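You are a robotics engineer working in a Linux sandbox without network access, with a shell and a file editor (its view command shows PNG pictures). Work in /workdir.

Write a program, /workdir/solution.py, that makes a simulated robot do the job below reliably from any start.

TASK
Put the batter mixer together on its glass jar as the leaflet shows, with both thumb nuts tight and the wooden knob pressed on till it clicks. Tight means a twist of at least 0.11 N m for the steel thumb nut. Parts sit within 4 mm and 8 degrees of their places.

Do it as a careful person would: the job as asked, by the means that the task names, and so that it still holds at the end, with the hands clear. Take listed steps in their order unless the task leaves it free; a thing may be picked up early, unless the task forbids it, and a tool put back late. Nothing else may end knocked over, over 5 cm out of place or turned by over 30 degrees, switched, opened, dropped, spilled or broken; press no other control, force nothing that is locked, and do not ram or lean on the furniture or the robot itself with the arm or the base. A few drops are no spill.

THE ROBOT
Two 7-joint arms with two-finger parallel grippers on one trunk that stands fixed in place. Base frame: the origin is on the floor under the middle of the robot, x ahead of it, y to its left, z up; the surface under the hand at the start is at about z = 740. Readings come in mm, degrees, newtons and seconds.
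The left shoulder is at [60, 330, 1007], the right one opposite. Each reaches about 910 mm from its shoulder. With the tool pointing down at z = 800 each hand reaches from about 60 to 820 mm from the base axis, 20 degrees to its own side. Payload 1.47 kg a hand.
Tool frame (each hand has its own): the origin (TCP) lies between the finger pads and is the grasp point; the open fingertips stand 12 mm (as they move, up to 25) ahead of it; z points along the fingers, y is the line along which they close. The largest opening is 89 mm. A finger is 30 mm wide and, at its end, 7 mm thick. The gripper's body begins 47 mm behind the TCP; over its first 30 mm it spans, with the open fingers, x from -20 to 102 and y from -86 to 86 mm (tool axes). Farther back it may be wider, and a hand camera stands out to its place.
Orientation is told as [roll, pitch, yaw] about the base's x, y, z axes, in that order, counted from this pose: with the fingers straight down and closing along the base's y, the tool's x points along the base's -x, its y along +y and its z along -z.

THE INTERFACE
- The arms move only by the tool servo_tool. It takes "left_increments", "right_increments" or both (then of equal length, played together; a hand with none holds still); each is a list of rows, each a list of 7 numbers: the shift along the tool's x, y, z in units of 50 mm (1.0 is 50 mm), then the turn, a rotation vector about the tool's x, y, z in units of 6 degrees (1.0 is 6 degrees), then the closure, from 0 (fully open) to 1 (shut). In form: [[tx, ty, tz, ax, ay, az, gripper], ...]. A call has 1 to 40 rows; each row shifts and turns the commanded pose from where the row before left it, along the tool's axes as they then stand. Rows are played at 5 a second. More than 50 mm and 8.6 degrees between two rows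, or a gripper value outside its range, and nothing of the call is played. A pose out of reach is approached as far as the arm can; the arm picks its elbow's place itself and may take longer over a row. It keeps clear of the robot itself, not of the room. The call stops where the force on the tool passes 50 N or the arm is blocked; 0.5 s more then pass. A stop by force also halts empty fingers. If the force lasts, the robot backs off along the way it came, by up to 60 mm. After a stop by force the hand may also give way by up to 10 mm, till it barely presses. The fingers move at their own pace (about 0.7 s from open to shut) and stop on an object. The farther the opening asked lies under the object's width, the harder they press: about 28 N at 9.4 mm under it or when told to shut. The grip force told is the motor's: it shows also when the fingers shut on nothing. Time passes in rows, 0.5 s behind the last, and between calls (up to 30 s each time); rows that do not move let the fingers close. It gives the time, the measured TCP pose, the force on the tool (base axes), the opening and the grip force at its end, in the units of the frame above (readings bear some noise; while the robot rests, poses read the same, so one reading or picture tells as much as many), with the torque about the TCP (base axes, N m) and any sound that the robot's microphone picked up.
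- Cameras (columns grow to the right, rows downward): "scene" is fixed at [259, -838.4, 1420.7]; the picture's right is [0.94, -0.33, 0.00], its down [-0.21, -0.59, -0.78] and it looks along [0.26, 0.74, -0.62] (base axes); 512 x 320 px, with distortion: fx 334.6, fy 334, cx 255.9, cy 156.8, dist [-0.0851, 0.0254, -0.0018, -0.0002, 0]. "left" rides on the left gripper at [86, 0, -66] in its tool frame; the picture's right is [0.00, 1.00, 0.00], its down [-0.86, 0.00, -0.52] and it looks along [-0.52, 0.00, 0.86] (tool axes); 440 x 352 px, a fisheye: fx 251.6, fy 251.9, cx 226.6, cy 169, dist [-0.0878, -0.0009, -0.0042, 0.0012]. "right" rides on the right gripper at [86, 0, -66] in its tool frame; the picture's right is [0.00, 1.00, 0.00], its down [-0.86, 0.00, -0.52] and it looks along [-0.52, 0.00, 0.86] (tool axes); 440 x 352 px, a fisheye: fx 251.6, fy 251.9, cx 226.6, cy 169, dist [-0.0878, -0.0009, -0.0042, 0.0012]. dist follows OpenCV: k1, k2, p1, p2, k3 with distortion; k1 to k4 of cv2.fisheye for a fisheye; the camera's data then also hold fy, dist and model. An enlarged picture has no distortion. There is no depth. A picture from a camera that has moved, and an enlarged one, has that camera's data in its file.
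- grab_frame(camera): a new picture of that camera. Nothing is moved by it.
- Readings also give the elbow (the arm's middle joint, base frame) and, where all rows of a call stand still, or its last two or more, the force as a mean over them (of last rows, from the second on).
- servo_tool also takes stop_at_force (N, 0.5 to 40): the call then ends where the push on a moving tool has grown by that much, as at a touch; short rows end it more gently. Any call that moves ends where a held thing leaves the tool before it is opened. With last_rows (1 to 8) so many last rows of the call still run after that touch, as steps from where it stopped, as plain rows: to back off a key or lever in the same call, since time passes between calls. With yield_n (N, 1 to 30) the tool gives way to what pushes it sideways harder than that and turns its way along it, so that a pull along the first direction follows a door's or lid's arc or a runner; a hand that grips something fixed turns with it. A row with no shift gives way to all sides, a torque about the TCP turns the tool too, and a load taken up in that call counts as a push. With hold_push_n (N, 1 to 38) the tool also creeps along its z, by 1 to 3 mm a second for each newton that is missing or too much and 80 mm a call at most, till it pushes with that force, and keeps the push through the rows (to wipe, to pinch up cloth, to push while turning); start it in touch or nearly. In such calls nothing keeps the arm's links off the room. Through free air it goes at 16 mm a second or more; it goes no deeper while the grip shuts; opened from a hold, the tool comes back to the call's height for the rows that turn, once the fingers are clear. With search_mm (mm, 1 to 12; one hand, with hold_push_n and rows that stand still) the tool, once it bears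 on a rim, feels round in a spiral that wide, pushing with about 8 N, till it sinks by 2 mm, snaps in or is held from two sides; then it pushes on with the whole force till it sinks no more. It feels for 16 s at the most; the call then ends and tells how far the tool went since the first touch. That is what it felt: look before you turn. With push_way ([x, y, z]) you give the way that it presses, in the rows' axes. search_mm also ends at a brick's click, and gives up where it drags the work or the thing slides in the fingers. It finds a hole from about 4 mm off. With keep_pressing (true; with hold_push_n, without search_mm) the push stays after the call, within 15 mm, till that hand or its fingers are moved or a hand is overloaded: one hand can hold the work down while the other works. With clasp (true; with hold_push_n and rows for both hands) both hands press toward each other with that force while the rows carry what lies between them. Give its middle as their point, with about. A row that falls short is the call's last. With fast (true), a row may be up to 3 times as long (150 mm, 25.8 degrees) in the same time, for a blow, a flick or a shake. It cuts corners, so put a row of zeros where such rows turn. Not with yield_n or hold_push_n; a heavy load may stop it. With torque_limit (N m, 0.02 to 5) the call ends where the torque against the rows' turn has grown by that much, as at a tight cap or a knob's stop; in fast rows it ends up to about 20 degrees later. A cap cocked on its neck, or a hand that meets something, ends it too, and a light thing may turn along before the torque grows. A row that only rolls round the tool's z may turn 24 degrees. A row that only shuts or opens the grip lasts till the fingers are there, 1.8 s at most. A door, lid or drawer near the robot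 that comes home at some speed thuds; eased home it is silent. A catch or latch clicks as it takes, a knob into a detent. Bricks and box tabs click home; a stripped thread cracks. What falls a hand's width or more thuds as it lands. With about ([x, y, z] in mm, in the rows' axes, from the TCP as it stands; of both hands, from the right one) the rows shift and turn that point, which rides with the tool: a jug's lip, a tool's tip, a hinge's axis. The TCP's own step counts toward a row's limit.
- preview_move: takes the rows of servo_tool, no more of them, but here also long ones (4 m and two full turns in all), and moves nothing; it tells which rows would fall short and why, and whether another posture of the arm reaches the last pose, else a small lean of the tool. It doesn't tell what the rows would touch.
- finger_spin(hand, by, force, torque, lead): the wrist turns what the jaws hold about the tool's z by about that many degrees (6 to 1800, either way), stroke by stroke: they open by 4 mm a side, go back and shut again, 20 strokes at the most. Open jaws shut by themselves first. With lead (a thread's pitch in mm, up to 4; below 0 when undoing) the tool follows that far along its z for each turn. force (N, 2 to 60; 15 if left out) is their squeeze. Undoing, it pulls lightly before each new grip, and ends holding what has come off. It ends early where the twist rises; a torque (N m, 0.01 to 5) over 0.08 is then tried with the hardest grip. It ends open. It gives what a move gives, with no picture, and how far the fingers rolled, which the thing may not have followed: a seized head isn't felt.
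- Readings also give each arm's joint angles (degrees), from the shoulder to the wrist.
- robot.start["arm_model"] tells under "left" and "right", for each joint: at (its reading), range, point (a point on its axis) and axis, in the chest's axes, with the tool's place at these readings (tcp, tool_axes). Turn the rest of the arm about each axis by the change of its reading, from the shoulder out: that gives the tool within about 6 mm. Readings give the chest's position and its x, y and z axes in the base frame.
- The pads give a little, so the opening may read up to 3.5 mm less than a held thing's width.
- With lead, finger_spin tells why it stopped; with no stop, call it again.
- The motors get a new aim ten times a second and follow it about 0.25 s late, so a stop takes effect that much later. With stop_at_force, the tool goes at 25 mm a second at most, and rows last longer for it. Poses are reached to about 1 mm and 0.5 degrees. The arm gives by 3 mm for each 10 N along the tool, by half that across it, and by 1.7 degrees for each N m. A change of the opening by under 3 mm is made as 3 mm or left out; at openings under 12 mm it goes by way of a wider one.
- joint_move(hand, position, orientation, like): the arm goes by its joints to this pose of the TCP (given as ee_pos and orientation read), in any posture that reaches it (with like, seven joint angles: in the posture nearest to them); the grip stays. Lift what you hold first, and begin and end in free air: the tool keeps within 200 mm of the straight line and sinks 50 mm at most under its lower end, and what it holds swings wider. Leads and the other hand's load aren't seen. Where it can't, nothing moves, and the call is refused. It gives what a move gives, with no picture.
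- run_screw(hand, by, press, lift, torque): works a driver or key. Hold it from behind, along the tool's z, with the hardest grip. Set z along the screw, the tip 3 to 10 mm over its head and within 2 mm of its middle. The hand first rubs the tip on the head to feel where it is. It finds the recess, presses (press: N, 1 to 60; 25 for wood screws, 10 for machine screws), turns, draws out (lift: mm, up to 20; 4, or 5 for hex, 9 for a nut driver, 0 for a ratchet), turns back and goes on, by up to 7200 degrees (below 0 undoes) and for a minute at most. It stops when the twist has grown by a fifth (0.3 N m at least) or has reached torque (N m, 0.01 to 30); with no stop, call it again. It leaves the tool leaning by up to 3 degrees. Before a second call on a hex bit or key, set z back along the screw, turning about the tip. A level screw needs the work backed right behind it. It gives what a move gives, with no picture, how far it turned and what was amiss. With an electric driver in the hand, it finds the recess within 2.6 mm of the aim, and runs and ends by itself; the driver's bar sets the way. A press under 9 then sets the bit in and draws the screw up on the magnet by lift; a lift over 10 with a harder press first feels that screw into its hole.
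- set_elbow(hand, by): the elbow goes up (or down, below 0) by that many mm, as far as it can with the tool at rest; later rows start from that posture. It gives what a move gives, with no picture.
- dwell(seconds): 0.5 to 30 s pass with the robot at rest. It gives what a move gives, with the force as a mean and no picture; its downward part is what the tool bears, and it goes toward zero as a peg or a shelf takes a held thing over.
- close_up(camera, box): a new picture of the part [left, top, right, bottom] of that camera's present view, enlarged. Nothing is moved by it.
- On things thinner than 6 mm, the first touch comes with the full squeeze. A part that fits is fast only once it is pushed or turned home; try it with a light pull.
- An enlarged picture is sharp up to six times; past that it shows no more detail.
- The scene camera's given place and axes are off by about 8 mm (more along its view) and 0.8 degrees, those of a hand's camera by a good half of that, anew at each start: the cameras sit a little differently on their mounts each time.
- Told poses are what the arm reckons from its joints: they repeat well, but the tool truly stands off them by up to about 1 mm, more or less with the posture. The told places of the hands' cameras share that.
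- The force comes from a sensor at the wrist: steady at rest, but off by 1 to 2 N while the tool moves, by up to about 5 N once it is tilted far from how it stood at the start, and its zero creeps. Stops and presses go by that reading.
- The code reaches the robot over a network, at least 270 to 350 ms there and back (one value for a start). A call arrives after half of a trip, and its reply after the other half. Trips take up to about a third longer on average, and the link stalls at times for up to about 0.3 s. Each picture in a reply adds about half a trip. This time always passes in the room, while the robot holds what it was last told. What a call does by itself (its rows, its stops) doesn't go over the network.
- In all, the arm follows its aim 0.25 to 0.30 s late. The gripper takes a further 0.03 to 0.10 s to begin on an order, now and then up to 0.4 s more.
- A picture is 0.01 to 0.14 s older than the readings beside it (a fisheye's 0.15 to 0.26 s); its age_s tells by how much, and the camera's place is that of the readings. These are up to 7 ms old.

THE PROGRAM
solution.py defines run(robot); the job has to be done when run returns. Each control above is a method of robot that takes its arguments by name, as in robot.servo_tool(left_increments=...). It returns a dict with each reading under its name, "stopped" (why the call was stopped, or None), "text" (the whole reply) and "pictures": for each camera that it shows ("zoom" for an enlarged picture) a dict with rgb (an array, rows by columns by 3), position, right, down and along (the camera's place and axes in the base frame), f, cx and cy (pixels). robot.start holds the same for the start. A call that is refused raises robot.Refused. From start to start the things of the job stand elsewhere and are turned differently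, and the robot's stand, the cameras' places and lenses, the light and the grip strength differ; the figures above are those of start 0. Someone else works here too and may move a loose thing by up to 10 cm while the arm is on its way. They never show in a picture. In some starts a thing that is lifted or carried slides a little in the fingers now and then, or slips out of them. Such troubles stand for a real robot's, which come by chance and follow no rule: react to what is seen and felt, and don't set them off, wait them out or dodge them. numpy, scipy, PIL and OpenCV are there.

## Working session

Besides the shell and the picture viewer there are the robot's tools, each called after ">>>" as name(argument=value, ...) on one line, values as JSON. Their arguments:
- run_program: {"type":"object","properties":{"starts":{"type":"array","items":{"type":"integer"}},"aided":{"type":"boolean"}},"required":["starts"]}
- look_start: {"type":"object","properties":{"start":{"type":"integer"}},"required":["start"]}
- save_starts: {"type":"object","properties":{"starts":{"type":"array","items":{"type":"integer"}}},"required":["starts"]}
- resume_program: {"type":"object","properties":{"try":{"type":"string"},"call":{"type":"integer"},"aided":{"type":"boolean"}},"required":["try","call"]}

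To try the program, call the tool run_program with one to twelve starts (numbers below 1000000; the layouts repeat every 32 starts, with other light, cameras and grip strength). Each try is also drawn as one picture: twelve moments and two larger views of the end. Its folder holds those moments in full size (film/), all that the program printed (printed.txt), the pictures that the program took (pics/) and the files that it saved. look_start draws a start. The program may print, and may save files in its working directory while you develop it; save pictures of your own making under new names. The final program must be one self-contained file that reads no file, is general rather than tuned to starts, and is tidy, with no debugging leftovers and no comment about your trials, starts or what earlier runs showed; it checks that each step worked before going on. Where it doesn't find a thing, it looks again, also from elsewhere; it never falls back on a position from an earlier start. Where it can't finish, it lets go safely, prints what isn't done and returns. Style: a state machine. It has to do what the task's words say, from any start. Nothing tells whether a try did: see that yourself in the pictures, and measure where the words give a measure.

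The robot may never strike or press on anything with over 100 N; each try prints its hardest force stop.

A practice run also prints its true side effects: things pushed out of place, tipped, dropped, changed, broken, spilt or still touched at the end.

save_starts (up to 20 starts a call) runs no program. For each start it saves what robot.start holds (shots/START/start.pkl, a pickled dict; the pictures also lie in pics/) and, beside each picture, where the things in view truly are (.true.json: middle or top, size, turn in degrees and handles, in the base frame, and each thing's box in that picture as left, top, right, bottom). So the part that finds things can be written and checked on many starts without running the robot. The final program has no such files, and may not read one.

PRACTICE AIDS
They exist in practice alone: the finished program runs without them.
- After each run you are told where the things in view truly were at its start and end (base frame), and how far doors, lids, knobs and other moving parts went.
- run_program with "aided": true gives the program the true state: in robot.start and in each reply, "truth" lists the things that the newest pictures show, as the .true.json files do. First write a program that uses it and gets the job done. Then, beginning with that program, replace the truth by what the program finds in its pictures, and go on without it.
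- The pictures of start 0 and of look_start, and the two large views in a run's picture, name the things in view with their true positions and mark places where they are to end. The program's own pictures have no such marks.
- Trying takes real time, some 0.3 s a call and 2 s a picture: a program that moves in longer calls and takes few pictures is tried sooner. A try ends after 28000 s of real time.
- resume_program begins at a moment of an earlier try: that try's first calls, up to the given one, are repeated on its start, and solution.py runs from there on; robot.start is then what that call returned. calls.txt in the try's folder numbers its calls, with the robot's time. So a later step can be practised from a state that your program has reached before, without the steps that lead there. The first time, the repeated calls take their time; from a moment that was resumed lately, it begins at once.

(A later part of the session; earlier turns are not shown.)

```bash
cd /workdir && cat src/45_arm.py src/60_grasp.py
```

```text
# ---------------------------------------------------------------- one arm

TOOL_AT_REST = np.diag([-1.0, 1.0, -1.0])
JOINT_MARGIN, LEAST_SLACK = 8, 8


class Link:
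    """The robot and its latest readings."""

    def __init__(self, robot):
        self.robot, self.reply, self.picture = robot, dict(robot.start), None

    def call(self, control, **arguments):
        try:
            reply = getattr(self.robot, control)(**arguments)
        except self.robot.Refused as refusal:
            raise Trouble(f"{control} was refused: {refusal}") from refusal
        self.reply.update(reply)
        self.picture = reply["pictures"].get("zoom")
        return reply["stopped"]


class Arm:
    """Moves one hand clear of the things in the world, and looks with its camera."""

    def __init__(self, link, name, world, dice):
        start = link.reply
        self.link, self.name, self.world, self.dice = link, name, world, dice
        self.chain = Chain(start["arm_model"][name], pose(start["chest position"], np.array(start["chest axes"]).T))
        self.lens = start["pictures"][name]
        self.mount, self.correction = inv(self.tool) @ camera_pose(self.lens), np.eye(4)
        self.home = pose([330, 1.45 * self.chain.shoulder[1], 1100], downward(0))
        self.aim, self.closure = self.tool, 0.0
        self.held, self.grip, self.width = None, None, 0.0
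        self.postures = {}

    def read(self, key):
        return np.array(self.link.reply[f"{self.name}_{key}"], float)

    @property
    def tool(self):
        R = Rotation.from_euler("xyz", self.read("orientation"), degrees=True).as_matrix()
        return pose(self.read("ee_pos"), R @ TOOL_AT_REST)

    @property
    def gap(self):
        return float(self.read("finger_gap"))

    def load(self, T):
        """Points of the held part, with the tool at T."""
        return np.zeros((0, 3)) if self.held is None else apply(T @ self.grip, self.held.kind.cloud[::3])

    # -- what can be reached

    def posture(self, T):
        """The easiest posture that reaches T, or None."""
        if self.chain.slack(T) < LEAST_SLACK:
            return None
        key = (*np.round(T[:3, 3] / 8), *np.round(T[:3, :3].ravel() * 12))
        if key not in self.postures:
            found = [q for q in self.chain.postures(T) if self.within_limits(q, JOINT_MARGIN + 6)]
            self.postures[key] = min(found, key=lambda q: self.chain.strain(q)[0], default=None)
        return self.postures[key]

    def within_limits(self, q, margin):
        return (q > self.chain.low + margin).all() and (q < self.chain.high - margin).all()

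    def forearm_room(self, obstacles, q):
        elbow, wrist, _, flange = self.chain.forward(q)[1][3:]
        points = np.vstack([np.linspace(elbow, wrist, 8), np.linspace(wrist, flange, 3)])
        return min(obstacles.from_points(points), self.world.headroom(points).min()) - 60

    def effort(self, obstacles, T):
        """How hard T is for the arm; infinite if it is out of reach."""
        q = self.posture(T)
        if q is None or self.forearm_room(obstacles, q) < 10:
            return np.inf
        return self.chain.strain(q)[0] + max(0, 45 - self.chain.slack(T)) / 15

    def room(self, obstacles, T):
        """Least distance of the hand at T, and of what it holds, from anything."""
        load = self.load(T)
        return min(obstacles.from_hand(T, self.gap), obstacles.under_hand(T, self.gap),
                   obstacles.from_points(load), self.world.headroom(load).min(initial=30))

    def follow(self, obstacles, A, q, B):
        """Posture in which the straight way from A to B ends, or None if it is not free."""
        need = min(12, self.room(obstacles, A), self.room(obstacles, B)) - 1
        for T in between(A, B, int(max(norm(B[:3, 3] - A[:3, 3]) / 15, turn_between(A, B) / 6)) + 1):
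            q = self.chain.descend(T, q, relax=False)
            if q is None or not self.within_limits(q, JOINT_MARGIN):
                return None
            if self.room(obstacles, T) < need or self.forearm_room(obstacles, q) < 5:
                return None
        return q

    def raised(self, T, extra):
        """T, lifted till the hand and its load are well over everything that stands on the table."""
        lowest = np.vstack([apply(T, hand(self.gap).points), self.load(T)])[:, 2].min()
        T = shifted(T, Z * max(0, self.world.top() + 55 + extra - lowest))
        for _ in range(6):
            if self.chain.slack(T) < 3 * LEAST_SLACK:
                T = shifted(T, 15 * unit((self.chain.shoulder - T[:3, 3]) * [1, 1, 0]))
        return T

    def route(self, T):
        """The legs of a free way to T, each a pose and, if it is gone by the joints, a posture."""
        obstacles, here, q = Obstacles(self.world, self), self.tool, self.read("joint angles")
        best = self.posture(T)
        if best is None:
            raise Trouble(f"the {self.name} arm does not reach there")

        def easy(end):
            return end is not None and self.chain.strain(end)[0] < self.chain.strain(best)[0] + 0.5

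        if easy(self.follow(obstacles, here, q, T)):
            return [(T, None)]
        for extra in (0, 60, 120):
            up, over = self.raised(here, extra), self.raised(T, extra)
            q_up = q if norm(up - here) < 3 else self.follow(obstacles, here, q, up)
            q_over = self.chain.descend(over, best)
            if q_up is None:
                up, q_up = here, q
            if q_over is None or self.follow(obstacles, over, q_over, T) is None:
                continue
            across = self.follow(obstacles, up, q_up, over)
            if across is not None and easy(self.follow(obstacles, over, across, T)):
                return [(up, None), (over, None), (T, None)]
            need = min(20, self.room(obstacles, up), self.room(obstacles, over)) - 1
            if all(self.room(obstacles, self.chain.forward(step)[0]) >= need for step in np.linspace(q_up, q_over, 30)):
                return [(up, None), (over, q_over), (T, None)]
        raise Trouble(f"no free way for the {self.name} arm")

    # -- moves

    def go(self, T, gap=None):
        """Take the hand to T through free air; empty jaws are first set to a gap."""
        if self.held is None and gap is not None and abs(self.gap - gap) > 3:
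            self.jaws(gap)
        for leg, q in self.route(T):
            if q is not None:
                angles = Rotation.from_matrix(leg[:3, :3] @ TOOL_AT_REST).as_euler("xyz", degrees=True)
                self.finish_move(leg, self.link.call("joint_move", hand=self.name, position=leg[:3, 3].tolist(),
                                                     orientation=angles.tolist(), like=q.tolist()))
            elif norm(leg[:3, 3] - self.aim[:3, 3]) > 0.5 or turn_between(leg, self.aim) > 0.2:
                self.line(leg)
            if norm(self.tool[:3, 3] - leg[:3, 3]) > 4 or turn_between(self.tool, leg) > 2:
                self.aim = self.tool
                raise Trouble(f"the {self.name} hand did not get where it was sent")

    def line(self, T, step=25.0, rest=1, **options):
        """Move the commanded pose straight to T. Gives the reason if the move was stopped."""
        count = max(norm(T[:3, 3] - self.aim[:3, 3]) / step, turn_between(self.aim, T) / min(7, 1 + step / 2))
        poses = [self.aim] + between(self.aim, T, min(int(count) + 1, 40 - rest)) + [T] * rest
        moves = [inv(A) @ B for A, B in zip(poses, poses[1:])]
        rows = [[*(move[:3, 3] / 50), *(rotvec(move[:3, :3]) / 6), self.closure] for move in moves]
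        rows = np.round(rows, 7).tolist()
        return self.finish_move(T, self.link.call("servo_tool", **{f"{self.name}_increments": rows}, **options))

    def finish_move(self, T, stopped):
        self.aim = self.tool if stopped else T
        return stopped

    def settle(self, T):
        """Bring the hand, which is near T, right onto it. Gives the offset of the commanded pose."""
        for _ in range(3):
            if norm(T[:3, 3] - self.tool[:3, 3]) > 0.25 or turn_between(T, self.tool) > 0.15:
                self.line(T @ inv(self.tool) @ self.aim, step=4, rest=2)
        return self.aim @ inv(self.tool)

    def jaws(self, gap):
        self.closure = float(np.clip(1 - gap / FULL_GAP, 0, 1))
        self.link.call("servo_tool", **{f"{self.name}_increments": [[0.0] * 6 + [self.closure]]})

    # -- looking

    def look(self, point, radius):
        """Enlarged picture of the ball round a point."""
        local = apply(inv(self.tool @ self.mount @ self.correction), point)
        flat = local[:2] / local[2]
        half = radius / local[2] * np.sqrt(1 + flat ** 2)
        rim = lens_project(self.lens, np.array([[*(flat + half * s), 1] for s in ((-1, 0), (0, -1), (1, 0), (0, 1))]))
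        size = np.array(self.lens["rgb"].shape[1::-1])
        low, high = np.clip(rim.min(0), 0, size - 20), np.clip(rim.max(0), 20, size)
        self.link.call("close_up", camera=self.name, box=[*low.tolist(), *high.tolist()])
        screens = [(thing.kind.shape, thing.T) for thing in self.world.built.values()]
        for arm in self.world.arms:
            screens += finger_screens(arm.tool, arm.gap)
            if arm.held is not None:
                screens.append((arm.held.kind.shape, arm.tool @ arm.grip))
        return View(self.link.picture, self.name, self.correction, screens)

    def tour(self, point, radius, count, variety=0.0):
        """Go to so many places from which a thing shows from different sides, and yield at each."""
        if self.held is None and self.gap < FULL_GAP - 3:
            self.jaws(FULL_GAP)
        obstacles, earlier = Obstacles(self.world, self), []
        sight = turn(Y, 0 if self.held is None else 22) @ self.mount[:3, 2]
        for i in range(count):
            distance = 150 + 1.3 * radius + 90 * variety * (i % 2)
            options = []
            for side, tilt in itertools.product(range(0, 360, 30), (-32, -20, 0, 20, 32)):
                R = downward(side, angle(sight, Z) + tilt)
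                way, T = R @ sight, pose(point - R @ (distance * sight + self.mount[:3, 3]), R)
                back = next((d for d in range(0, 161, 20) if self.room(obstacles, shifted(T, -d * way)) > 20), None)
                if back is None:
                    continue
                T = shifted(T, -back * way)
                clear = obstacles.from_points(point - np.outer(np.arange(radius + 30, distance, 10), way))
                cost = back / 50 + max(0, 25 - clear) / 6 + turn_between(self.tool, T) / 90 + abs(abs(tilt) - 20) / 40
                cost += max(0, 45 - min([angle(way, w) for w, _ in earlier], default=45)) / 6
                cost += variety * max(0, 70 - min([turn_between(T, S) for _, S in earlier], default=70)) / 10
                options.append((cost + 0.6 * self.dice.random(), way, T))
            options.sort(key=lambda option: option[0])
            reachable = ((cost + self.effort(obstacles, T), way, T) for cost, way, T in options)
            best = list(itertools.islice((option for option in reachable if option[0] < np.inf), 5))
            if not best:
                raise Trouble(f"the {self.name} camera gets no view")
            _, way, T = min(best, key=lambda option: option[0])
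            self.go(T)
            earlier.append((way, T))
            yield


# ---------------------------------------------------------------- grasps

SPARE, RELEASE_SPARE, APPROACH = 5.5, 3.5, 45


class Grasp:
    """The tool's pose T on a part that is `width` wide there. With `fits` the fingers end over its seat."""

    def __init__(self, T, width, cost, fits):
        self.T, self.width, self.cost, self.fits = T, width, cost, fits


class Hold:
    """A place where the jaws can take a part across its axis, between two heights.

    widths: the part's width for each bearing of the tool. floor: how low the fingers may reach.
    """

    def __init__(self, widths, low, high, floor, pitches, at=(0, 0), offsets=(-12, -6, 0, 6, 12)):
        middle, line = np.array([*at, (low + high) / 2]), np.linspace(-0.5, 0.5, 21) * (high - low)
        self.grasps, groups = [], []
        for group, (pitch, offset, side) in enumerate(itertools.product(pitches, offsets, widths)):
            R = downward(side, pitch)
            for bite in np.arange(-3, 19, 1.0):
                covered = (np.abs(line * R[2, 0] - offset) < PAD_HALF - 2) & (bite - line * R[2, 2] > 0.7)
                overlap = covered.mean() * (high - low)
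                if overlap > 4:
                    tip = middle + R @ [offset, 0, bite]
                    cost = 5 * max(0, 1 - overlap / min(high - low, 16)) + 0.12 * (18 - bite) + 0.06 * abs(offset)
                    self.grasps.append(Grasp(pose(tip - R[:, 2] * tip_length(widths[side]), R), widths[side], cost,
                                             tip[2] - PAD_HALF * abs(R[2, 0]) >= floor))
                    groups.append(group)
        self.groups = np.array(groups)
        self.costs = np.array([grasp.cost for grasp in self.grasps])
        self.fits = np.array([grasp.fits for grasp in self.grasps])
        self.poses = np.array([grasp.T for grasp in self.grasps])
        self.corners = np.array([apply(grasp.T, [[x, y * (grasp.width / 2 + out), tip_length(grasp.width)]
                                                 for x in (-PAD_HALF, PAD_HALF) for y in (-1, 1) for out in (0, SPARE + 7)])
                                 for grasp in self.grasps])

    def usable(self, T, world, fitting):
        """The deepest grasp of each group that comes from above and keeps the fingertips off the table."""
        up = T[2, :3] @ self.poses[:, :3, :3]
        good = (up[:, 2] < -0.52) & (np.abs(up[:, 1]) < 0.42) & (self.fits | (not fitting))
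        good &= world.headroom(apply(T, self.corners)).min(1) > 1.6
        order = np.flatnonzero(good)[np.argsort(self.costs[good])]
        return [self.grasps[i] for i in order[np.unique(self.groups[order], return_index=True)[1]]]


@functools.cache
def holds(name):
    """The holds of a kind of part; it is fitted by the first and picked up by the last."""
    def around(width, count, phase=0.0):
        return {phase + 360 * i / count: width for i in range(count)}

    steep, any_way = range(-30, 31, 15), range(-135, 136, 15)
    if name == "beater":
        cage = {side: 30.7 if side % 90 else 42.4 for side in range(0, 360, 45)}
        return [Hold(around(6.1, 4), 108, 122, 106.5, steep, offsets=(-6, 0, 6)),
                Hold(cage, 32, 58, 0, [*range(-120, -59, 15), *range(60, 121, 15)], offsets=(0,))]
    return [Hold(*{
        "plate": (around(10, 24), 8, 26, 8, steep),
        "brass gear": (around(24.8, BRASS_TEETH, BRASS_PHASE + 90 + 180 / BRASS_TEETH), 0, GEAR_THICK, 1.8, any_way),
        "red gear": (around(18, 24), 14, 36, 18, range(-90, 91, 15)),
        "bridge": (around(28, 2), 0, BRIDGE_THICK, 1.5, steep),
        "thumb nut": (around(26.1, 12, 15), 4, NUT_THICK, 2, any_way),
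        "crank": (around(22, 2), 0, CRANK_THICK, 1.8, range(-45, 46, 15), (-8, 0)),
        "knob": (around(25, 24), 21, 31, 4, any_way),
    }[name])]


def tilt_cost(T):
    return (angle(T[:3, 2], -Z) / 28) ** 2


def cramp_cost(room):
    return 0.5 * max(0, 7 - room) + 2 * max(0, 2 - room)


def plan_pick(world, arms, thing, hold, onward, fitting):
    """The best (cost, arm, grasp) for picking a part up, or None. onward(arm, grasp) is the cost of what follows."""
    obstacles, options, found = Obstacles(world, None, thing), [], []
    for grasp in hold.usable(thing.T, world, fitting):
        T, gap = thing.T @ grasp.T, grasp.width + 2 * SPARE
        if max(arm.chain.slack(T) for arm in arms) < LEAST_SLACK or obstacles.under_hand(T, gap) < 1.2:
            continue
        room = min(obstacles.from_hand(T @ pose([0, 0, -back]), gap) for back in (0, APPROACH / 2, APPROACH))
        if room > 0.3 and hand(gap).distance(apply(inv(grasp.T), thing.kind.cloud)).min() > 2:
            options.append((grasp.cost + tilt_cost(T) + 8 * T[2, 1] ** 2 + cramp_cost(room), grasp))
    for cost, grasp in sorted(options, key=lambda option: option[0]):
        if len(found) >= 16 or found and cost > min(plan[0] for plan in found):
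            break
        T = thing.T @ grasp.T
        for arm in arms:
            if arm.chain.slack(T) >= LEAST_SLACK:
                total = cost + onward(arm, grasp) + 0.5 * arm.dice.random()
                total += arm.effort(obstacles, T) if total < np.inf else 0
                if total < np.inf and arm.posture(T @ pose([0, 0, -APPROACH])) is not None:
                    found.append((total, arm, grasp))
    return min(found, key=lambda plan: plan[0], default=None)


def best_landing(arm, obstacles, options, width, rise):
    """The best (cost, pose) among some for the tool to set a part down at; (inf, None) if none will do."""
    gap, best, tried = max(width + 2 * RELEASE_SPARE, 15), (np.inf, None), 0
    options = [(cost + tilt_cost(T), T) for cost, T in options if T[2, 2] < -0.52 and arm.chain.slack(T) >= LEAST_SLACK]
    for cost, T in sorted(options, key=lambda option: option[0]):
        if cost > best[0] or tried >= 12:
            break
        room = min(obstacles.from_hand(S, gap) for S in (T, shifted(T, Z * rise / 2), T @ pose([0, 0, -20])))
        if room > 0.7 and arm.posture(shifted(T, Z * rise)) is not None:
            tried += 1
            best = min(best, (cost + cramp_cost(room) + arm.effort(obstacles, T), T), key=lambda landing: landing[0])
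    return best


def rest_options(world, spots, kind, grip, width):
    """(cost, pose) of the tool for laying a part down so that it is easier to take again."""
    upright = 180 - np.degrees(np.arctan2(grip[0, 2], grip[2, 2]))
    tilts = {"beater": {98: 0, 70: 6, 50: 12}, "knob": {0: 0, 80: 3}}.get(kind.name, {0: 0, 30: 3, 90: 12})
    options = []
    for (cost, spot), side, tilt, sign in itertools.product(spots, range(0, 360, 30), tilts, (-1, 1)):
        lean = wrap(upright + sign * tilt)
        if abs(lean) < 58 and (tilt or sign > 0):
            rest = world.resting(kind, spot, downward(side, lean) @ grip[:3, :3])
            T = rest @ inv(grip)
            drop = max(0, 1.5 - world.headroom(apply(T, hand(width + 2 * RELEASE_SPARE).points)).min())
            facing = angle(rest[:3, 2] * [1, 1, 0], -X) / 30 * (tilt >= 80 and kind.name != "beater")
            if drop < 10:
                options.append((cost + tilts[tilt] + 0.5 * drop + facing, shifted(T, Z * drop)))
    return options
```

```bash
cd /workdir && cat src/70_job.py
```

```text
# ---------------------------------------------------------------- the job

class Step:
    """One step of the leaflet: a part goes on the point `at` of the part named `on`.

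    height: where it ends over the jar's foot. rise: from how far above that it is lowered.
    spins: the turns at which it fits. socket: the point of it that goes on.
    """

    def __init__(self, label, kind, on, at, height, rise, spins, socket=(0, 0)):
        self.label, self.kind, self.on, self.at = label, kind, on, at
        self.height, self.rise, self.spins, self.socket = height, rise, spins, socket


DECK = JAR_HEIGHT + PLATE_TOP
QUARTERS = (0, 90, 180, 270)
STEPS = [
    *[Step(f"beater {i + 1}", "beater", "jar", (*at, SOCKET_TOP), SOCKET_FLOOR, 116, QUARTERS)
      for i, at in enumerate(SHAFTS)],
    Step("plate", "plate", "jar", (0, 0, JAR_HEIGHT), JAR_HEIGHT, 38, (0,)),
    *[Step(f"brass gear {i + 1}", "brass gear", f"beater {i + 1}", (0, 0, BEATER_LENGTH - 6), DECK, 26, QUARTERS)
      for i in range(2)],
    Step("red gear", "red gear", "plate", (*AXLE, AXLE_TOP), DECK, 32, QUARTERS),
    Step("bridge", "bridge", "plate", (*AXLE, STUD_TOP), JAR_HEIGHT + SPACER_TOP, 51, (0, 180)),
    *[Step(f"thumb nut {i + 1}", "thumb nut", "plate", (*at, STUD_TOP), JAR_HEIGHT + SPACER_TOP + BRIDGE_THICK, 24,
           range(0, 360, 30)) for i, at in enumerate(POSTS)],
    Step("crank", "crank", "red gear", (0, 0, RED_TOP - 3), DECK + HUB_TOP, 26, (-90,), (-CRANK_ARM, 0)),
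    Step("knob", "knob", "crank", (CRANK_ARM, 0, CRANK_PIN_TOP), DECK + HUB_TOP + CRANK_THICK, 26, range(0, 360, 15)),
]
TILES = {"left": (500, 250, 0), "right": (-500, -250)}
SURVEY_SHIFTS = ((0, 0), (-70, 90), (20, -90))
GOOD_FIT, MOST_TROUBLES = 0.42, 10


class Lost(Trouble):
    """Something is not where it was thought to be."""


class Job:
    """The state machine. Each state is a method that returns the next one."""

    def __init__(self, robot):
        self.link, self.world, dice = Link(robot), World(), np.random.default_rng(0)
        self.arms = self.world.arms = [Arm(self.link, name, self.world, dice) for name in ("left", "right")]
        self.todo, self.troubles = list(STEPS), 0
        self.surveys, self.calibrated, self.refuted = 0, set(), []
        self.part = self.arm = self.grasp = self.onward = None

    def run(self):
        state = self.survey
        while state is not None:
            state = self.advance(state)

    def advance(self, state):
        try:
            return state()
        except Trouble as trouble:
            return self.recover(trouble)

    @property
    def step(self):
        return self.todo[0]

    def use(self, arm):
        """Get the other arm out of the way."""
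        for other in self.arms:
            if other is not arm and norm(other.tool[:3, 3] - other.home[:3, 3]) > 10:
                other.go(other.home)
        return arm

    def nearest_arm(self, thing):
        return min(self.arms, key=lambda arm: norm((thing.core - arm.chain.shoulder)[:2]))

    # -- finding things

    def survey(self):
        """Photograph the whole table and take stock of what lies on it."""
        shift, views = SURVEY_SHIFTS[self.surveys % len(SURVEY_SHIFTS)], {}
        self.surveys += 1
        for arm in self.arms:
            self.use(arm)
            for row, y in enumerate(TILES[arm.name]):
                for x in (265, 515, 765)[::1 - 2 * (row % 2)]:
                    eye = np.array([np.clip(x + shift[0], 400, 600), np.clip(y + shift[1], -450, 450), 1160.0])
                    R = downward(0, 16 + np.degrees(np.arctan2(x - eye[0], 400)))
                    arm.go(pose(eye - R @ arm.mount[:3, 3], R), FULL_GAP)
                    views[x, y] = arm.look(np.array([x, y, self.world.table + 20]), 155)
        self.take_stock(Survey(views, self.world.table))
        return self.calibrate

    def likeliest(self, survey, kind, allowed, count):
        spots = [(score * 0.6 ** sum(name == kind.name and norm(xy - at) < 15 for name, at in self.refuted), xy, R)
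                 for score, xy, R in itertools.islice(survey.spots(kind, allowed), count + len(self.refuted))]
        return sorted(spots, key=lambda spot: -spot[0])[:count]

    def take_stock(self, survey):
        world, xy = self.world, map_xy()
        allowed = (np.abs(xy[..., 0] - 520) < 280) & (np.abs(xy[..., 1]) < 450)
        if len(world.built) < 2:
            _, at, R = self.likeliest(survey, kit()["jar"], allowed, 1)[0]
            world.built["jar"] = Thing(kit()["jar"], pose([*at, world.table + BOARD_THICK], R), SURVEY_DOUBT)
        if world.board is None:
            world.board = survey.board(world.built["jar"].core)
            world.set_leaflet(survey.leaflet(world.board))
        allowed = (world.inside_board(xy) > -160) & ((xy - world.board[:2, 3]) @ world.board[:2, 0] > -230)
        if len(world.sheet):
            allowed &= ~footprint(np.vstack([world.sheet, world.sheet + [400, 0, 0]]), 8)
        allowed &= ~footprint(world.built["jar"].cloud, 4)
        wanted = collections.Counter([step.kind for step in self.todo] + ["stand"] * 2)
        wanted.subtract(arm.held.kind.name for arm in self.arms if arm.held is not None)
        world.loose = [thing for thing in world.loose if thing.kind.name == "rails"]
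        for name, kind in kit().items():
            for score, at, R in self.likeliest(survey, kind, allowed, wanted[name]) if wanted[name] > 0 else ():
                if score > (0.66 if name == "stand" else 0.15):
                    world.loose.append(Thing(kind, world.resting(kind, at, R), SURVEY_DOUBT))
                    allowed &= ~footprint(world.loose[-1].cloud, 6)

    def calibrate(self):
        """Find out how each hand's camera sits on its mount, from a flat part seen from all sides."""
        for arm in self.arms:
            if arm.name in self.calibrated:
                continue
            flat = [thing for thing in self.world.loose if thing.kind.name in ("plate", "bridge")]
            if not flat:
                raise Lost("neither the plate nor the bridge was found")
            thing = min(flat, key=lambda thing: norm((thing.core - arm.chain.shoulder)[:2]))
            kind, views, seen = thing.kind, [], []
            for _ in self.use(arm).tour(thing.core, kind.radius, 8, variety=1.0):
                view = arm.look(thing.core, kind.radius + 20)
                score, T = recognise([view], kind, thing.core, (18, 18, 0))
                if score > GOOD_FIT:
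                    views.append(view)
                    seen.append(T)
            if len(views) < 5:
                self.refute(thing)
            correction, T, stray = calibrate(views, kind, seen)
            if stray > 1.2 or agreement(views, kind.shape, T) < GOOD_FIT:
                raise Lost(f"the {arm.name} camera's views of the {kind.name} do not agree")
            arm.correction = correction
            self.calibrated.add(arm.name)
            self.measured(thing, T)
        return self.choose

    def refute(self, thing):
        self.refuted.append((thing.kind.name, thing.core[:2]))
        raise Lost(f"the {thing.kind.name} is not where it seemed to be")

    def measured(self, thing, T):
        """Take note of a loose part's pose from a close look."""
        if thing.kind.name == "knob":
            T = pose(T[:3, 3], frame(T[:3, 2], Z if abs(T[2, 2]) < 0.99 else X))
        thing.T, thing.doubt = T, 0.0
        on_rails = thing.kind.name == "bridge" and T[2, 3] - self.world.support(T[:3, 3]) > 5
        if on_rails and all(other.kind.name != "rails" for other in self.world.loose):
            self.world.loose.append(Thing(kit()["rails"], T))

    def choose(self):
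        """Decide what to work on."""
        if not self.todo:
            return self.finish
        for arm in self.arms:
            if arm.held is not None:
                self.arm, self.part = arm, arm.held
                return self.onward
        parts = [thing for thing in self.world.loose if thing.kind.name == self.step.kind]
        if not parts:
            raise Lost(f"no {self.step.kind} was found")
        self.part = parts[0] if self.part not in parts else self.part
        return self.find

    def find(self):
        """Measure the part, and the things close beside it, from two sides."""
        part, arm = self.part, self.use(self.nearest_arm(self.part))
        tree = cKDTree(part.cloud)
        views = {thing: [] for thing in self.world.loose
                 if thing is part or thing.doubt and tree.query(thing.cloud)[0].min() < 35}
        for _ in arm.tour(part.core, part.kind.radius, 2):
            for thing in views:
                views[thing].append(arm.look(thing.core, thing.kind.radius + 18))
        for thing in views:
            score, T = recognise(views[thing], thing.kind, thing.core)
            if score > GOOD_FIT:
                self.measured(thing, T)
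            elif thing is part:
                self.refute(part)
        return self.plan

    def inspect(self, arm, label, prior):
        """Measure the mixer as far as it is built, and one part of it closely. Gives how well that part fits."""
        built = self.world.built
        base = built.get("plate", built["jar"])
        focus = built[label] if built[label] is not base else None
        wide, close = [], []
        for _ in self.use(arm).tour(apply(built["jar"].T, [0, 0, DECK if "plate" in built else 70]), 80, 2):
            wide.append(arm.look(apply(base.T, [0, 0, 10 if "plate" in built else 60]), 88))
            if focus is not None:
                close.append(arm.look(*self.showing(focus)))
        score, T = track(wide, base.kind, Prior(base.T, (5, 5, 3, 1, 1, 5)), 3 + base.doubt)
        if score < GOOD_FIT:
            score, T = recognise(wide, base.kind, base.core)
        if score < GOOD_FIT:
            raise Lost(f"the {base.kind.name} is not where it was")
        move = T @ inv(base.T)
        for thing in built.values():
            thing.T, thing.doubt = move @ thing.T, 0.0
        if focus is not None:
            score, focus.T = track(close, focus.kind, Prior(focus.T, prior), 2.5, (0, -8, 8))
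        return score

    def showing(self, thing):
        """Middle and radius of what shows of a part of the mixer."""
        if thing.kind.name == "beater" and "plate" in self.world.built:
            return apply(thing.T, [0, 0, BEATER_LENGTH - 8]), 20
        return thing.core, thing.kind.radius + 8

    # -- planning

    def goals(self, step):
        """The poses at which the step's part may end."""
        anchor = self.world.built[step.on].T
        place = [*apply(anchor, step.at)[:2], self.world.built["jar"].T[2, 3] + step.height]
        return [pose(place, turn(Z, bearing(anchor[:3, 0]) + spin)) @ pose([*-np.array(step.socket), 0])
                for spin in step.spins]

    def fitting(self, arm, obstacles, grip, width):
        """(cost, pose) of the tool for fitting the part with this grip."""
        if self.step.kind == "thumb nut" and (angle(grip[:3, 2], -Z) > 6 or abs(grip[0, 3]) > 4):
            return np.inf, None
        options = [(0, goal @ inv(grip)) for goal in self.goals(self.step)]
        return best_landing(arm, obstacles, options, width, self.step.rise)

    def parking(self, arm, obstacles, spots, grip, width):
        """(cost, pose) of the tool for laying the part down with this grip."""
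        return best_landing(arm, obstacles, rest_options(self.world, spots, self.part.kind, grip, width), width, 30)

    def shaft_grasp(self, arm):
        """(cost, grasp) with which an arm can stand a beater in its socket."""
        obstacles, hold = Obstacles(self.world, None, self.part), holds("beater")[0]
        grasps = [grasp for grasp in hold.usable(self.goals(self.step)[0], self.world, True) if grasp.T[1, 1] > 0.9]
        return min(((grasp.cost + self.fitting(arm, obstacles, inv(grasp.T), grasp.width)[0], grasp)
                    for grasp in grasps), key=lambda option: option[0])

    def other(self, arm):
        return self.arms[1 - self.arms.index(arm)]

    def plan(self):
        """Choose the arm and the grasp. A part that no grasp takes to its place is first laid down elsewhere."""
        part, world = self.part, self.world
        obstacles, hold = Obstacles(world, None, part), holds(part.kind.name)[-1]
        if part.kind.name == "beater":
            costs = {arm: self.shaft_grasp(self.other(arm))[0] for arm in self.arms}
            plan, self.onward = plan_pick(world, self.arms, part, hold, lambda arm, _: costs[arm], False), self.hand_over
        else:
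            plan, self.onward = plan_pick(world, self.arms, part, hold, lambda arm, grasp: self.fitting(
                arm, obstacles, inv(grasp.T), grasp.width)[0], True), self.fit
        if plan is None:
            spots = world.free_spots(part.kind.radius, 3)
            plan, self.onward = plan_pick(world, self.arms, part, hold, lambda arm, grasp: self.parking(
                arm, obstacles, spots, inv(grasp.T), grasp.width)[0], False), self.park
        if plan is None:
            self.part = None
            world.loose.append(world.loose.pop(world.loose.index(part)))
            raise Trouble(f"no grasp reaches the {part.kind.name}")
        _, self.arm, self.grasp = plan
        return self.pick

    # -- handling

    def take(self, arm, grasp, prior):
        """From just before the part: look once more, slide the open jaws over it and shut them."""
        part = self.part
        view = arm.look(part.core, part.kind.radius + 10)
        score, T = track([view], part.kind, Prior(part.T, prior, pose(part.core)), 3.0)
        if score < 0.8 * GOOD_FIT:
            raise Lost(f"the {part.kind.name} has been moved")
        part.T = T
        offset = arm.settle(T @ grasp.T @ pose([0, 0, 10 - APPROACH]))
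        if arm.line(offset @ T @ grasp.T, step=3, stop_at_force=6) and norm((inv(arm.tool) @ T @ grasp.T)[:3, 3]) > 2:
            arm.line(arm.tool @ pose([0, 0, -APPROACH]), step=10)
            raise Lost(f"the fingers met something beside the {part.kind.name}")
        arm.jaws(0)
        if not -5 < arm.gap - grasp.width < 3:
            arm.jaws(max(grasp.width, arm.gap) + 2 * SPARE)
            arm.line(arm.tool @ pose([0, 0, -APPROACH]), step=10)
            raise Trouble(f"the jaws did not get hold of the {part.kind.name}")
        arm.held, arm.grip, arm.width = part, inv(arm.tool) @ T, grasp.width

    def check_grip(self, arm):
        """Measure how the part sits in the jaws."""
        if arm.gap < arm.width - 5:
            self.lose(arm)
        kind, expected = arm.held.kind, arm.tool @ arm.grip
        pads = arm.tool @ pose([0, 0, tip_length(arm.gap) - 6])
        view = arm.look(apply(expected, kind.core), kind.radius + 10)
        score, T = track([view], kind, Prior(expected, (0.7, 0.5, 0.4, 0.7, 1.5, 2), pads))
        if score < GOOD_FIT:
            raise Trouble(f"the {kind.name} does not sit in the jaws as it should")
        arm.grip = inv(arm.tool) @ T

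    def lose(self, arm):
        name, arm.held = arm.held.kind.name, None
        raise Lost(f"the {name} slipped out of the fingers")

    def pick(self):
        arm, grasp, part = self.use(self.arm), self.grasp, self.part
        arm.go(part.T @ grasp.T @ pose([0, 0, -APPROACH]), grasp.width + 2 * SPARE)
        self.take(arm, grasp, (2, 2, 0.5, 1, 1, 2))
        self.world.loose.remove(part)
        arm.line(shifted(arm.aim, 45 * Z), step=8)
        self.check_grip(arm)
        return self.onward

    def meeting(self, giver, taker, grasp):
        """Pose of the beater, and the taker's grasp on it, at which it can pass from hand to hand."""
        obstacles, options = Obstacles(self.world, None), []
        side = bearing(taker.chain.shoulder - giver.chain.shoulder)
        places = [(cost / 3 + (z - 900) / 60, [*spot, z]) for cost, spot in self.world.free_spots(60, 3)
                  for z in (900, 960, 1040)]
        for (cost, place), swing, tilt, quarter in itertools.product(places, (0, -30, 30), (35, 50), QUARTERS):
            axis = turn(Z, side + swing) @ turn(Y, tilt) @ Z
            R = frame(axis, -Z) @ frame(Z, giver.grip[2, :3]).T
            T, turned = pose(place - R @ [0, 0, 80], R), pose(R=turn(Z, quarter)) @ grasp.T
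            apart = hand(giver.gap + 20).distance(apply(giver.grip @ turned, hand(24).points)).min()
            if apart > 12:
                options.append((cost + abs(swing) / 40 + max(0, 30 - apart) / 10, T, turned))
        found = []
        for cost, T, turned in sorted(options, key=lambda option: option[0])[:80]:
            hands = ((giver, T @ inv(giver.grip)), (taker, T @ turned))
            if all(arm.room(obstacles, S) > 25 for arm, S in hands):
                cost += sum(arm.effort(obstacles, S @ pose([0, 0, -back])) for arm, S in hands for back in (0, 60)) / 2
                found.append((cost + giver.dice.random(), T, Grasp(turned, grasp.width, 0, True)))
        cost, T, grasp = min(found, key=lambda option: option[0], default=(np.inf, None, None))
        if cost == np.inf:
            raise Trouble("the hands find no place to meet")
        return T, grasp

    def hand_over(self):
        """Pass the beater to the other hand, which takes it by the end of its shaft."""
        giver, taker, part = self.arm, self.other(self.arm), self.part
        T, grasp = self.meeting(giver, taker, self.shaft_grasp(taker)[1])
        self.use(giver).go(T @ inv(giver.grip))
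        self.check_grip(giver)
        part.T = giver.tool @ giver.grip
        taker.go(part.T @ grasp.T @ pose([0, 0, -APPROACH]), 24)
        self.take(taker, grasp, (1.5, 1.5, 1.5, 1, 1, 1))
        giver.held = None
        giver.jaws(giver.gap + 22)
        giver.line(giver.aim @ pose([0, 0, -70]), step=10)
        self.arm, self.onward = self.use(taker), self.fit
        self.check_grip(taker)
        return self.fit

    def lower(self, arm, T):
        """Lower the hand gently to a little under T. Gives how far over T it stopped."""
        if arm.aim[2, 3] - T[2, 3] > 50 and arm.line(shifted(T, 25 * Z), step=4, rest=0, stop_at_force=5):
            return arm.aim[2, 3] - T[2, 3]
        arm.line(shifted(T, -1.2 * Z), step=1.5, stop_at_force=5)
        return arm.tool[2, 3] - T[2, 3]

    def release(self, arm):
        part, arm.held = arm.held, None
        part.T = arm.tool @ arm.grip
        arm.jaws(max(arm.width + 2 * RELEASE_SPARE, 15))
        arm.line(arm.aim @ pose([0, 0, -APPROACH]), step=6)

    def park(self):
        """Lay the part down on the board, where it can be taken again."""
        arm, part = self.use(self.arm), self.part
        spots = self.world.free_spots(part.kind.radius, 3)
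        _, T = self.parking(arm, Obstacles(self.world, None), spots, arm.grip, arm.width)
        if T is None:
            raise Trouble(f"there is no room to lay the {part.kind.name} down")
        rest = T @ arm.grip
        arm.go(shifted(T, 30 * Z))
        self.check_grip(arm)
        if self.lower(arm, shifted(rest @ inv(arm.grip), Z)) > 5:
            arm.line(shifted(arm.aim, 30 * Z), step=8)
            raise Lost(f"something is in the way of the {part.kind.name}")
        self.release(arm)
        part.doubt = SURVEY_DOUBT
        self.world.loose.insert(0, part)
        return self.find

    def fit(self):
        """Put the part in its place."""
        arm, step = self.arm, self.step
        self.inspect(arm, step.on, (1.5, 1.5, 0.5, 1.5, 1.5, 10))
        _, T = self.fitting(arm, Obstacles(self.world, None), arm.grip, arm.width)
        if T is None:
            self.onward = self.park
            return self.park
        goal = T @ arm.grip
        arm.go(shifted(T, step.rise * Z))
        self.check_grip(arm)
        T = goal @ inv(arm.grip)
        offset = arm.settle(shifted(T, (step.rise - 2) * Z))
        short = self.lower(arm, offset @ T)
        if step.kind == "thumb nut":
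            return self.tighten
        if short > (16 if step.kind == "knob" else 2):
            arm.line(shifted(T, step.rise * Z), step=6)
            raise Trouble(f"the {step.kind} stuck {short:.0f} mm over its place")
        self.release(arm)
        self.world.built[step.label] = self.part
        return self.press if step.kind == "knob" else self.check

    def tighten(self):
        return None

    def press(self):
        return None

    def check(self):
        """See that the part sits in its place."""
        step, part = self.step, self.part
        goal = min(self.goals(step), key=lambda goal: turn_between(goal, part.T))
        part.T = part.T @ inv(goal) @ self.goals(step)[0]
        score = self.inspect(self.arm, step.label, (3, 3, 4, 4, 4, 10))
        goal = self.goals(step)[0]
        off, lean = norm(part.core - apply(goal, part.kind.core)), angle(part.T[:3, 2], Z)
        if score < 0.6 * GOOD_FIT or off > 3 or lean > 5:
            raise Trouble(f"the {step.kind} does not sit right")
        print(f"{step.label}: in place")
        self.todo.pop(0)
        self.troubles = 0
        return self.choose

    # -- endings

    def recover(self, trouble):
        print(f"{self.step.label if self.todo else 'end'}: {trouble}")
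        self.troubles += 1
        if self.troubles > MOST_TROUBLES:
            return None
        return self.survey if isinstance(trouble, Lost) or len(self.calibrated) < 2 else self.choose

    def finish(self):
        self.use(None)


def run(robot):
    Job(robot).run()
```

```bash
cd /workdir && cat dev/debug.py dev/load.py dev/fits.py; ls runs dev; cat runs/010_start0/log.txt | head -150
```

```text
# ======== dev layer
import pickle, os, time, sys, traceback, json
np.set_printoptions(precision=2, suppress=True, linewidth=200)
CFG = json.load(open('/workdir/dev/cfg.json'))
N = dict(calls=0, fit=0, t0=time.time())
JOB = [None]
LOG = open('log.txt', 'w')
def log(*a): print(*a, file=LOG, flush=True)
_call = Link.call
def call(self, control, **kw):
    try: s = _call(self, control, **kw)
    finally: N['calls'] += 1
    r = self.reply
    snd = r.get('sound') or r.get('sounds')
    extra = {k: v for k, v in kw.items() if 'increments' not in k and k not in ('position', 'orientation', 'like', 'box', 'camera')}
    if s or control not in ('servo_tool', 'close_up') or extra or 'ound' in r['text']:
        h = kw.get('hand') or ('left' if 'left_increments' in kw else 'right')
        log(f"   #{N['calls']} {control} {h} {extra} pos {np.array(r[h+'_ee_pos'])} F {np.array(r[h+'_force'])} M {np.array(r[h+'_wrist_torque'])} gap {r[h+'_finger_gap']} stop={s}",
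            [l for l in r['text'].split('\n') if 'ound' in l or 'olled' in l])
    if CFG.get('text') and control in CFG['text']: log(r['text'])
    r.pop('sound', None)
    return s
Link.call = call
def overlay(tag, views, kind, T, a):
    N['fit'] += 1
    ims = []
    for v in views[:3]:
        im = v.rgb.copy()
        for u in v.visible(kind.shape, T)[1]: im[int(round(u[1])), int(round(u[0]))] = (255, 0, 0) if 'red' not in kind.name else (0, 255, 255)
        ims.append(cv2.resize(im, (440, 440)))
    os.makedirs('fit', exist_ok=True)
    cv2.imwrite(f"fit/{N['fit']:03d}.jpg", np.hstack(ims)[:, :, ::-1], [1, 92])
def wrap_fit(f):
    def g(views, kind, x, *a, **k):
        t = time.time(); score, T = f(views, kind, x, *a, **k)
        who = sys._getframe(1).f_code.co_name
        overlay(who, views, kind, T, score)
        d = ''
        if isinstance(x, Prior):
            A = x.about[:3, :3]; d = f" d {(apply(T, kind.core) - apply(x.T, kind.core)) @ A} r {rotvec(T[:3, :3] @ x.T[:3, :3].T) @ A}"
        log(f"  fit{N['fit']} {who} {views[0].name[0]} {kind.name} a={score:.2f} core {apply(T, kind.core)} tilt {angle(T[:3, 2], Z):.1f} yaw {bearing(T[:3, 0]):.1f}{d}")
        if CFG.get('keep', 1): pickle.dump((f.__name__, who, [(v.name, dict(rgb=cv2.imencode('.png', v.rgb)[1], **v.lens), v.told, v.camera, [(NAMES.get(id(s), 'finger'), at) for s, at in v.screens]) for v in views], kind.name, x if not isinstance(x, Prior) else (x.T, x.spread, x.about), a, k, score, T), open(f"fit/{N['fit']:03d}.pkl", 'wb'))
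        return score, T
    return g
NAMES = {id(k.shape): n for n, k in kit().items()}
recognise, track = wrap_fit(recognise), wrap_fit(track)
_cal = calibrate
def calibrate(views, kind, seen):
    D, T, s = _cal(views, kind, seen); log('  calibrated', len(views), D[:3, 3], rotvec(D[:3, :3]), T[:3, 3], 'stray %.2f' % s, 'a=%.2f' % agreement(views, kind.shape, T)); return D, T, s
_pp = plan_pick
def plan_pick(world, arms, thing, *a):
    t = time.time(); p = _pp(world, arms, thing, *a)
    if p: T = thing.T @ p[2].T; log(f"  plan {p[1].name} cost {p[0]:.1f} gcost {p[2].cost:.1f} tilt {angle(T[:3, 2], -Z):.0f} side {bearing(T[:3, 0]):.0f} pitch {angle(p[2].T[:3, 2], -Z):.0f} g {p[2].T[:3, 3]} room {Obstacles(world, None, thing).from_hand(T, p[2].width + 2 * SPARE):.1f} {time.time() - t:.1f}s")
    else: log(f'  plan none {time.time() - t:.1f}s')
    return p
_ts = Job.take_stock
def take_stock(self, survey):
    pickle.dump({t: (v.name, dict(rgb=cv2.imencode('.png', v.rgb)[1], **v.lens), v.told, v.camera, []) for t, v in survey.views.items()}, open(f'survey{self.surveys}.pkl', 'wb'))
    _ts(self, survey)
    log('  stock', '; '.join(f'{t.kind.name} {t.core[0]:.0f},{t.core[1]:.0f}' for t in self.world.things()), 'board', self.world.board[:3, 3], 'leaf', len(self.world.sheet) and self.world.sheet[24])
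Job.take_stock = take_stock
class P(pickle.Pickler):
    def persistent_id(self, o):
        if isinstance(o, Kind): return ('kind', o.name)
        if isinstance(o, Step): return ('step', o.label)
        if isinstance(o, Link): return ('link', 0)
        if isinstance(o, Job): return ('job', 0)
        if isinstance(o, type) and globals().get(o.__name__) is o: return ('cls', o.__name__)
class U(pickle.Unpickler):
    def persistent_load(self, i):
        return {'kind': lambda: kit()[i[1]], 'step': lambda: [s for s in STEPS if s.label == i[1]][0], 'link': lambda: JOB[0].link, 'job': lambda: JOB[0], 'cls': lambda: globals()[i[1]]}[i[0]]()
_adv = Job.advance
def advance(self, state):
    name = state.__name__; label = self.todo[0].label if self.todo else 'end'
    log(f"== #{N['calls']} t={self.link.reply['time_s']:.0f} real={time.time() - N['t0']:.0f} {label}: {name}")
    os.makedirs('state', exist_ok=True)
    keep = [a.postures for a in self.arms]
    for a in self.arms: a.postures = {}
    with open(f"state/{N['calls']}_{name}.pkl", 'wb') as f: P(f).dump((name, dict(self.__dict__), {k: v for k, v in self.link.reply.items() if k != 'pictures'}, N['fit']))
    for a, k in zip(self.arms, keep): a.postures = k
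    if CFG.get('stop') in (f'{label}:{name}', label): return None
    if CFG.get('hook') and CFG['hook'][0] == f'{label}:{name}':
        exec(open(CFG['hook'][1]).read(), globals()); return hook(self)
    return _adv(self, state)
Job.advance = advance
_rec = Job.recover
def recover(self, t):
    N['troubles'] = N.get('troubles', 0) + 1
    log('!! ', [f.name for f in traceback.extract_tb(t.__traceback__)][1:], t)
    if N['troubles'] > CFG.get('troubles', 99): return None
    return _rec(self, t)
Job.recover = recover
def run(robot):
    if CFG.get('resume'):
        job = JOB[0] = Job.__new__(Job); job.link = Link(robot)
        name, d, reply, N['fit'] = U(open(CFG['resume'], 'rb')).load()
        job.__dict__.update(d); job.link.reply = {**reply, **robot.start}
        N['calls'] = int(os.path.basename(CFG['resume']).split('_')[0])
        state = getattr(job, CFG.get('state') or name)
        while state is not None: state = job.advance(state)
    else:
        JOB[0] = Job(robot); JOB[0].run()
import glob,pickle,time,json,os,sys
for _f in sorted(glob.glob('/workdir/src/*.py')): exec(compile(open(_f).read(),_f,'exec'),globals())
np.set_printoptions(precision=2,suppress=True,linewidth=170)
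def truth(s):
    seen={}
    for c in ['scene','left','right']:
        for t in json.load(open(f'/workdir/shots/{s%32}/pics/000_{c}.true.json'))['things']:
            seen[(t['name'],tuple(t['centre']))]=t
    return list(seen.values())
def sheet(name,ims,n=4):
    ims=list(ims)
    while len(ims)%n: ims.append(ims[0]*0)
    cv2.imwrite(name,np.vstack([np.hstack(ims[i:i+n]) for i in range(0,len(ims),n)])[:,:,::-1])
def mkview(name,pic,told,cam,scr):
    p=dict(pic);p['rgb']=cv2.imdecode(p['rgb'],1);p.update(position=told[:3,3],right=told[:3,0],down=told[:3,1],along=told[:3,2])
    return View(p,name,inv(told)@cam,[(kit()[n].shape if n in kit() else finger_shape(),at) for n,at in scr])
def loadfit(run,n):
    run=sorted(glob.glob(f'/workdir/runs/{run}*'))[-1]
    f,who,V,kind,x,a,k,score,T=pickle.load(open(f'{run}/fit/{n:03d}.pkl','rb'))
    return [mkview(*v) for v in V],kit()[kind],(Prior(*x) if isinstance(x,tuple) else x),a,score,T
def dots(v,shape,T,z=2,col=(255,0,0),im=None):
    im=cv2.resize(v.rgb,None,fx=z,fy=z,interpolation=cv2.INTER_CUBIC) if im is None else im
    for u in v.visible(shape,T)[1]: cv2.circle(im,tuple(np.round((u+.5)*z-.5).astype(int)),1,col,-1)
    return im
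import sys,cv2,numpy as np,glob
run=sorted(glob.glob(f'/workdir/runs/{sys.argv[1]}*'))[-1];ims=[]
for n in sys.argv[2:]:
    im=cv2.imread(f'{run}/fit/{int(n):03d}.jpg')
    for i in range(im.shape[1]//440):
        t=im[:,440*i:440*i+440].copy();cv2.putText(t,n,(4,18),0,.6,(255,255,255),2);ims.append(t)
w=min(4,len(ims))
while len(ims)%w: ims.append(ims[0]*0)
cv2.imwrite('/workdir/dev/m.png',np.vstack([np.hstack(ims[i:i+w]) for i in range(0,len(ims),w)]))
dev:
D0.pkl
base.py
cad.py
cfg.json
debug.py
fits.py
load.py
m.png
t1.py
t_cad.py
t_cad2.py
t_det.py
t_det2.py
t_kin.py
t_leaf.py
t_mos.py
t_odd.py
t_rec.py
t_rect.py
t_teeth.py
x_cal.py
x_survey.py

runs:
003_start0
004_start0
005_start0
006_start0
007_start0
008_start45
008_start46
008_start47
008_start48
008_start52
008_start55
009_start0
010_start0cat: runs/010_start0/log.txt: No such file or directory
```

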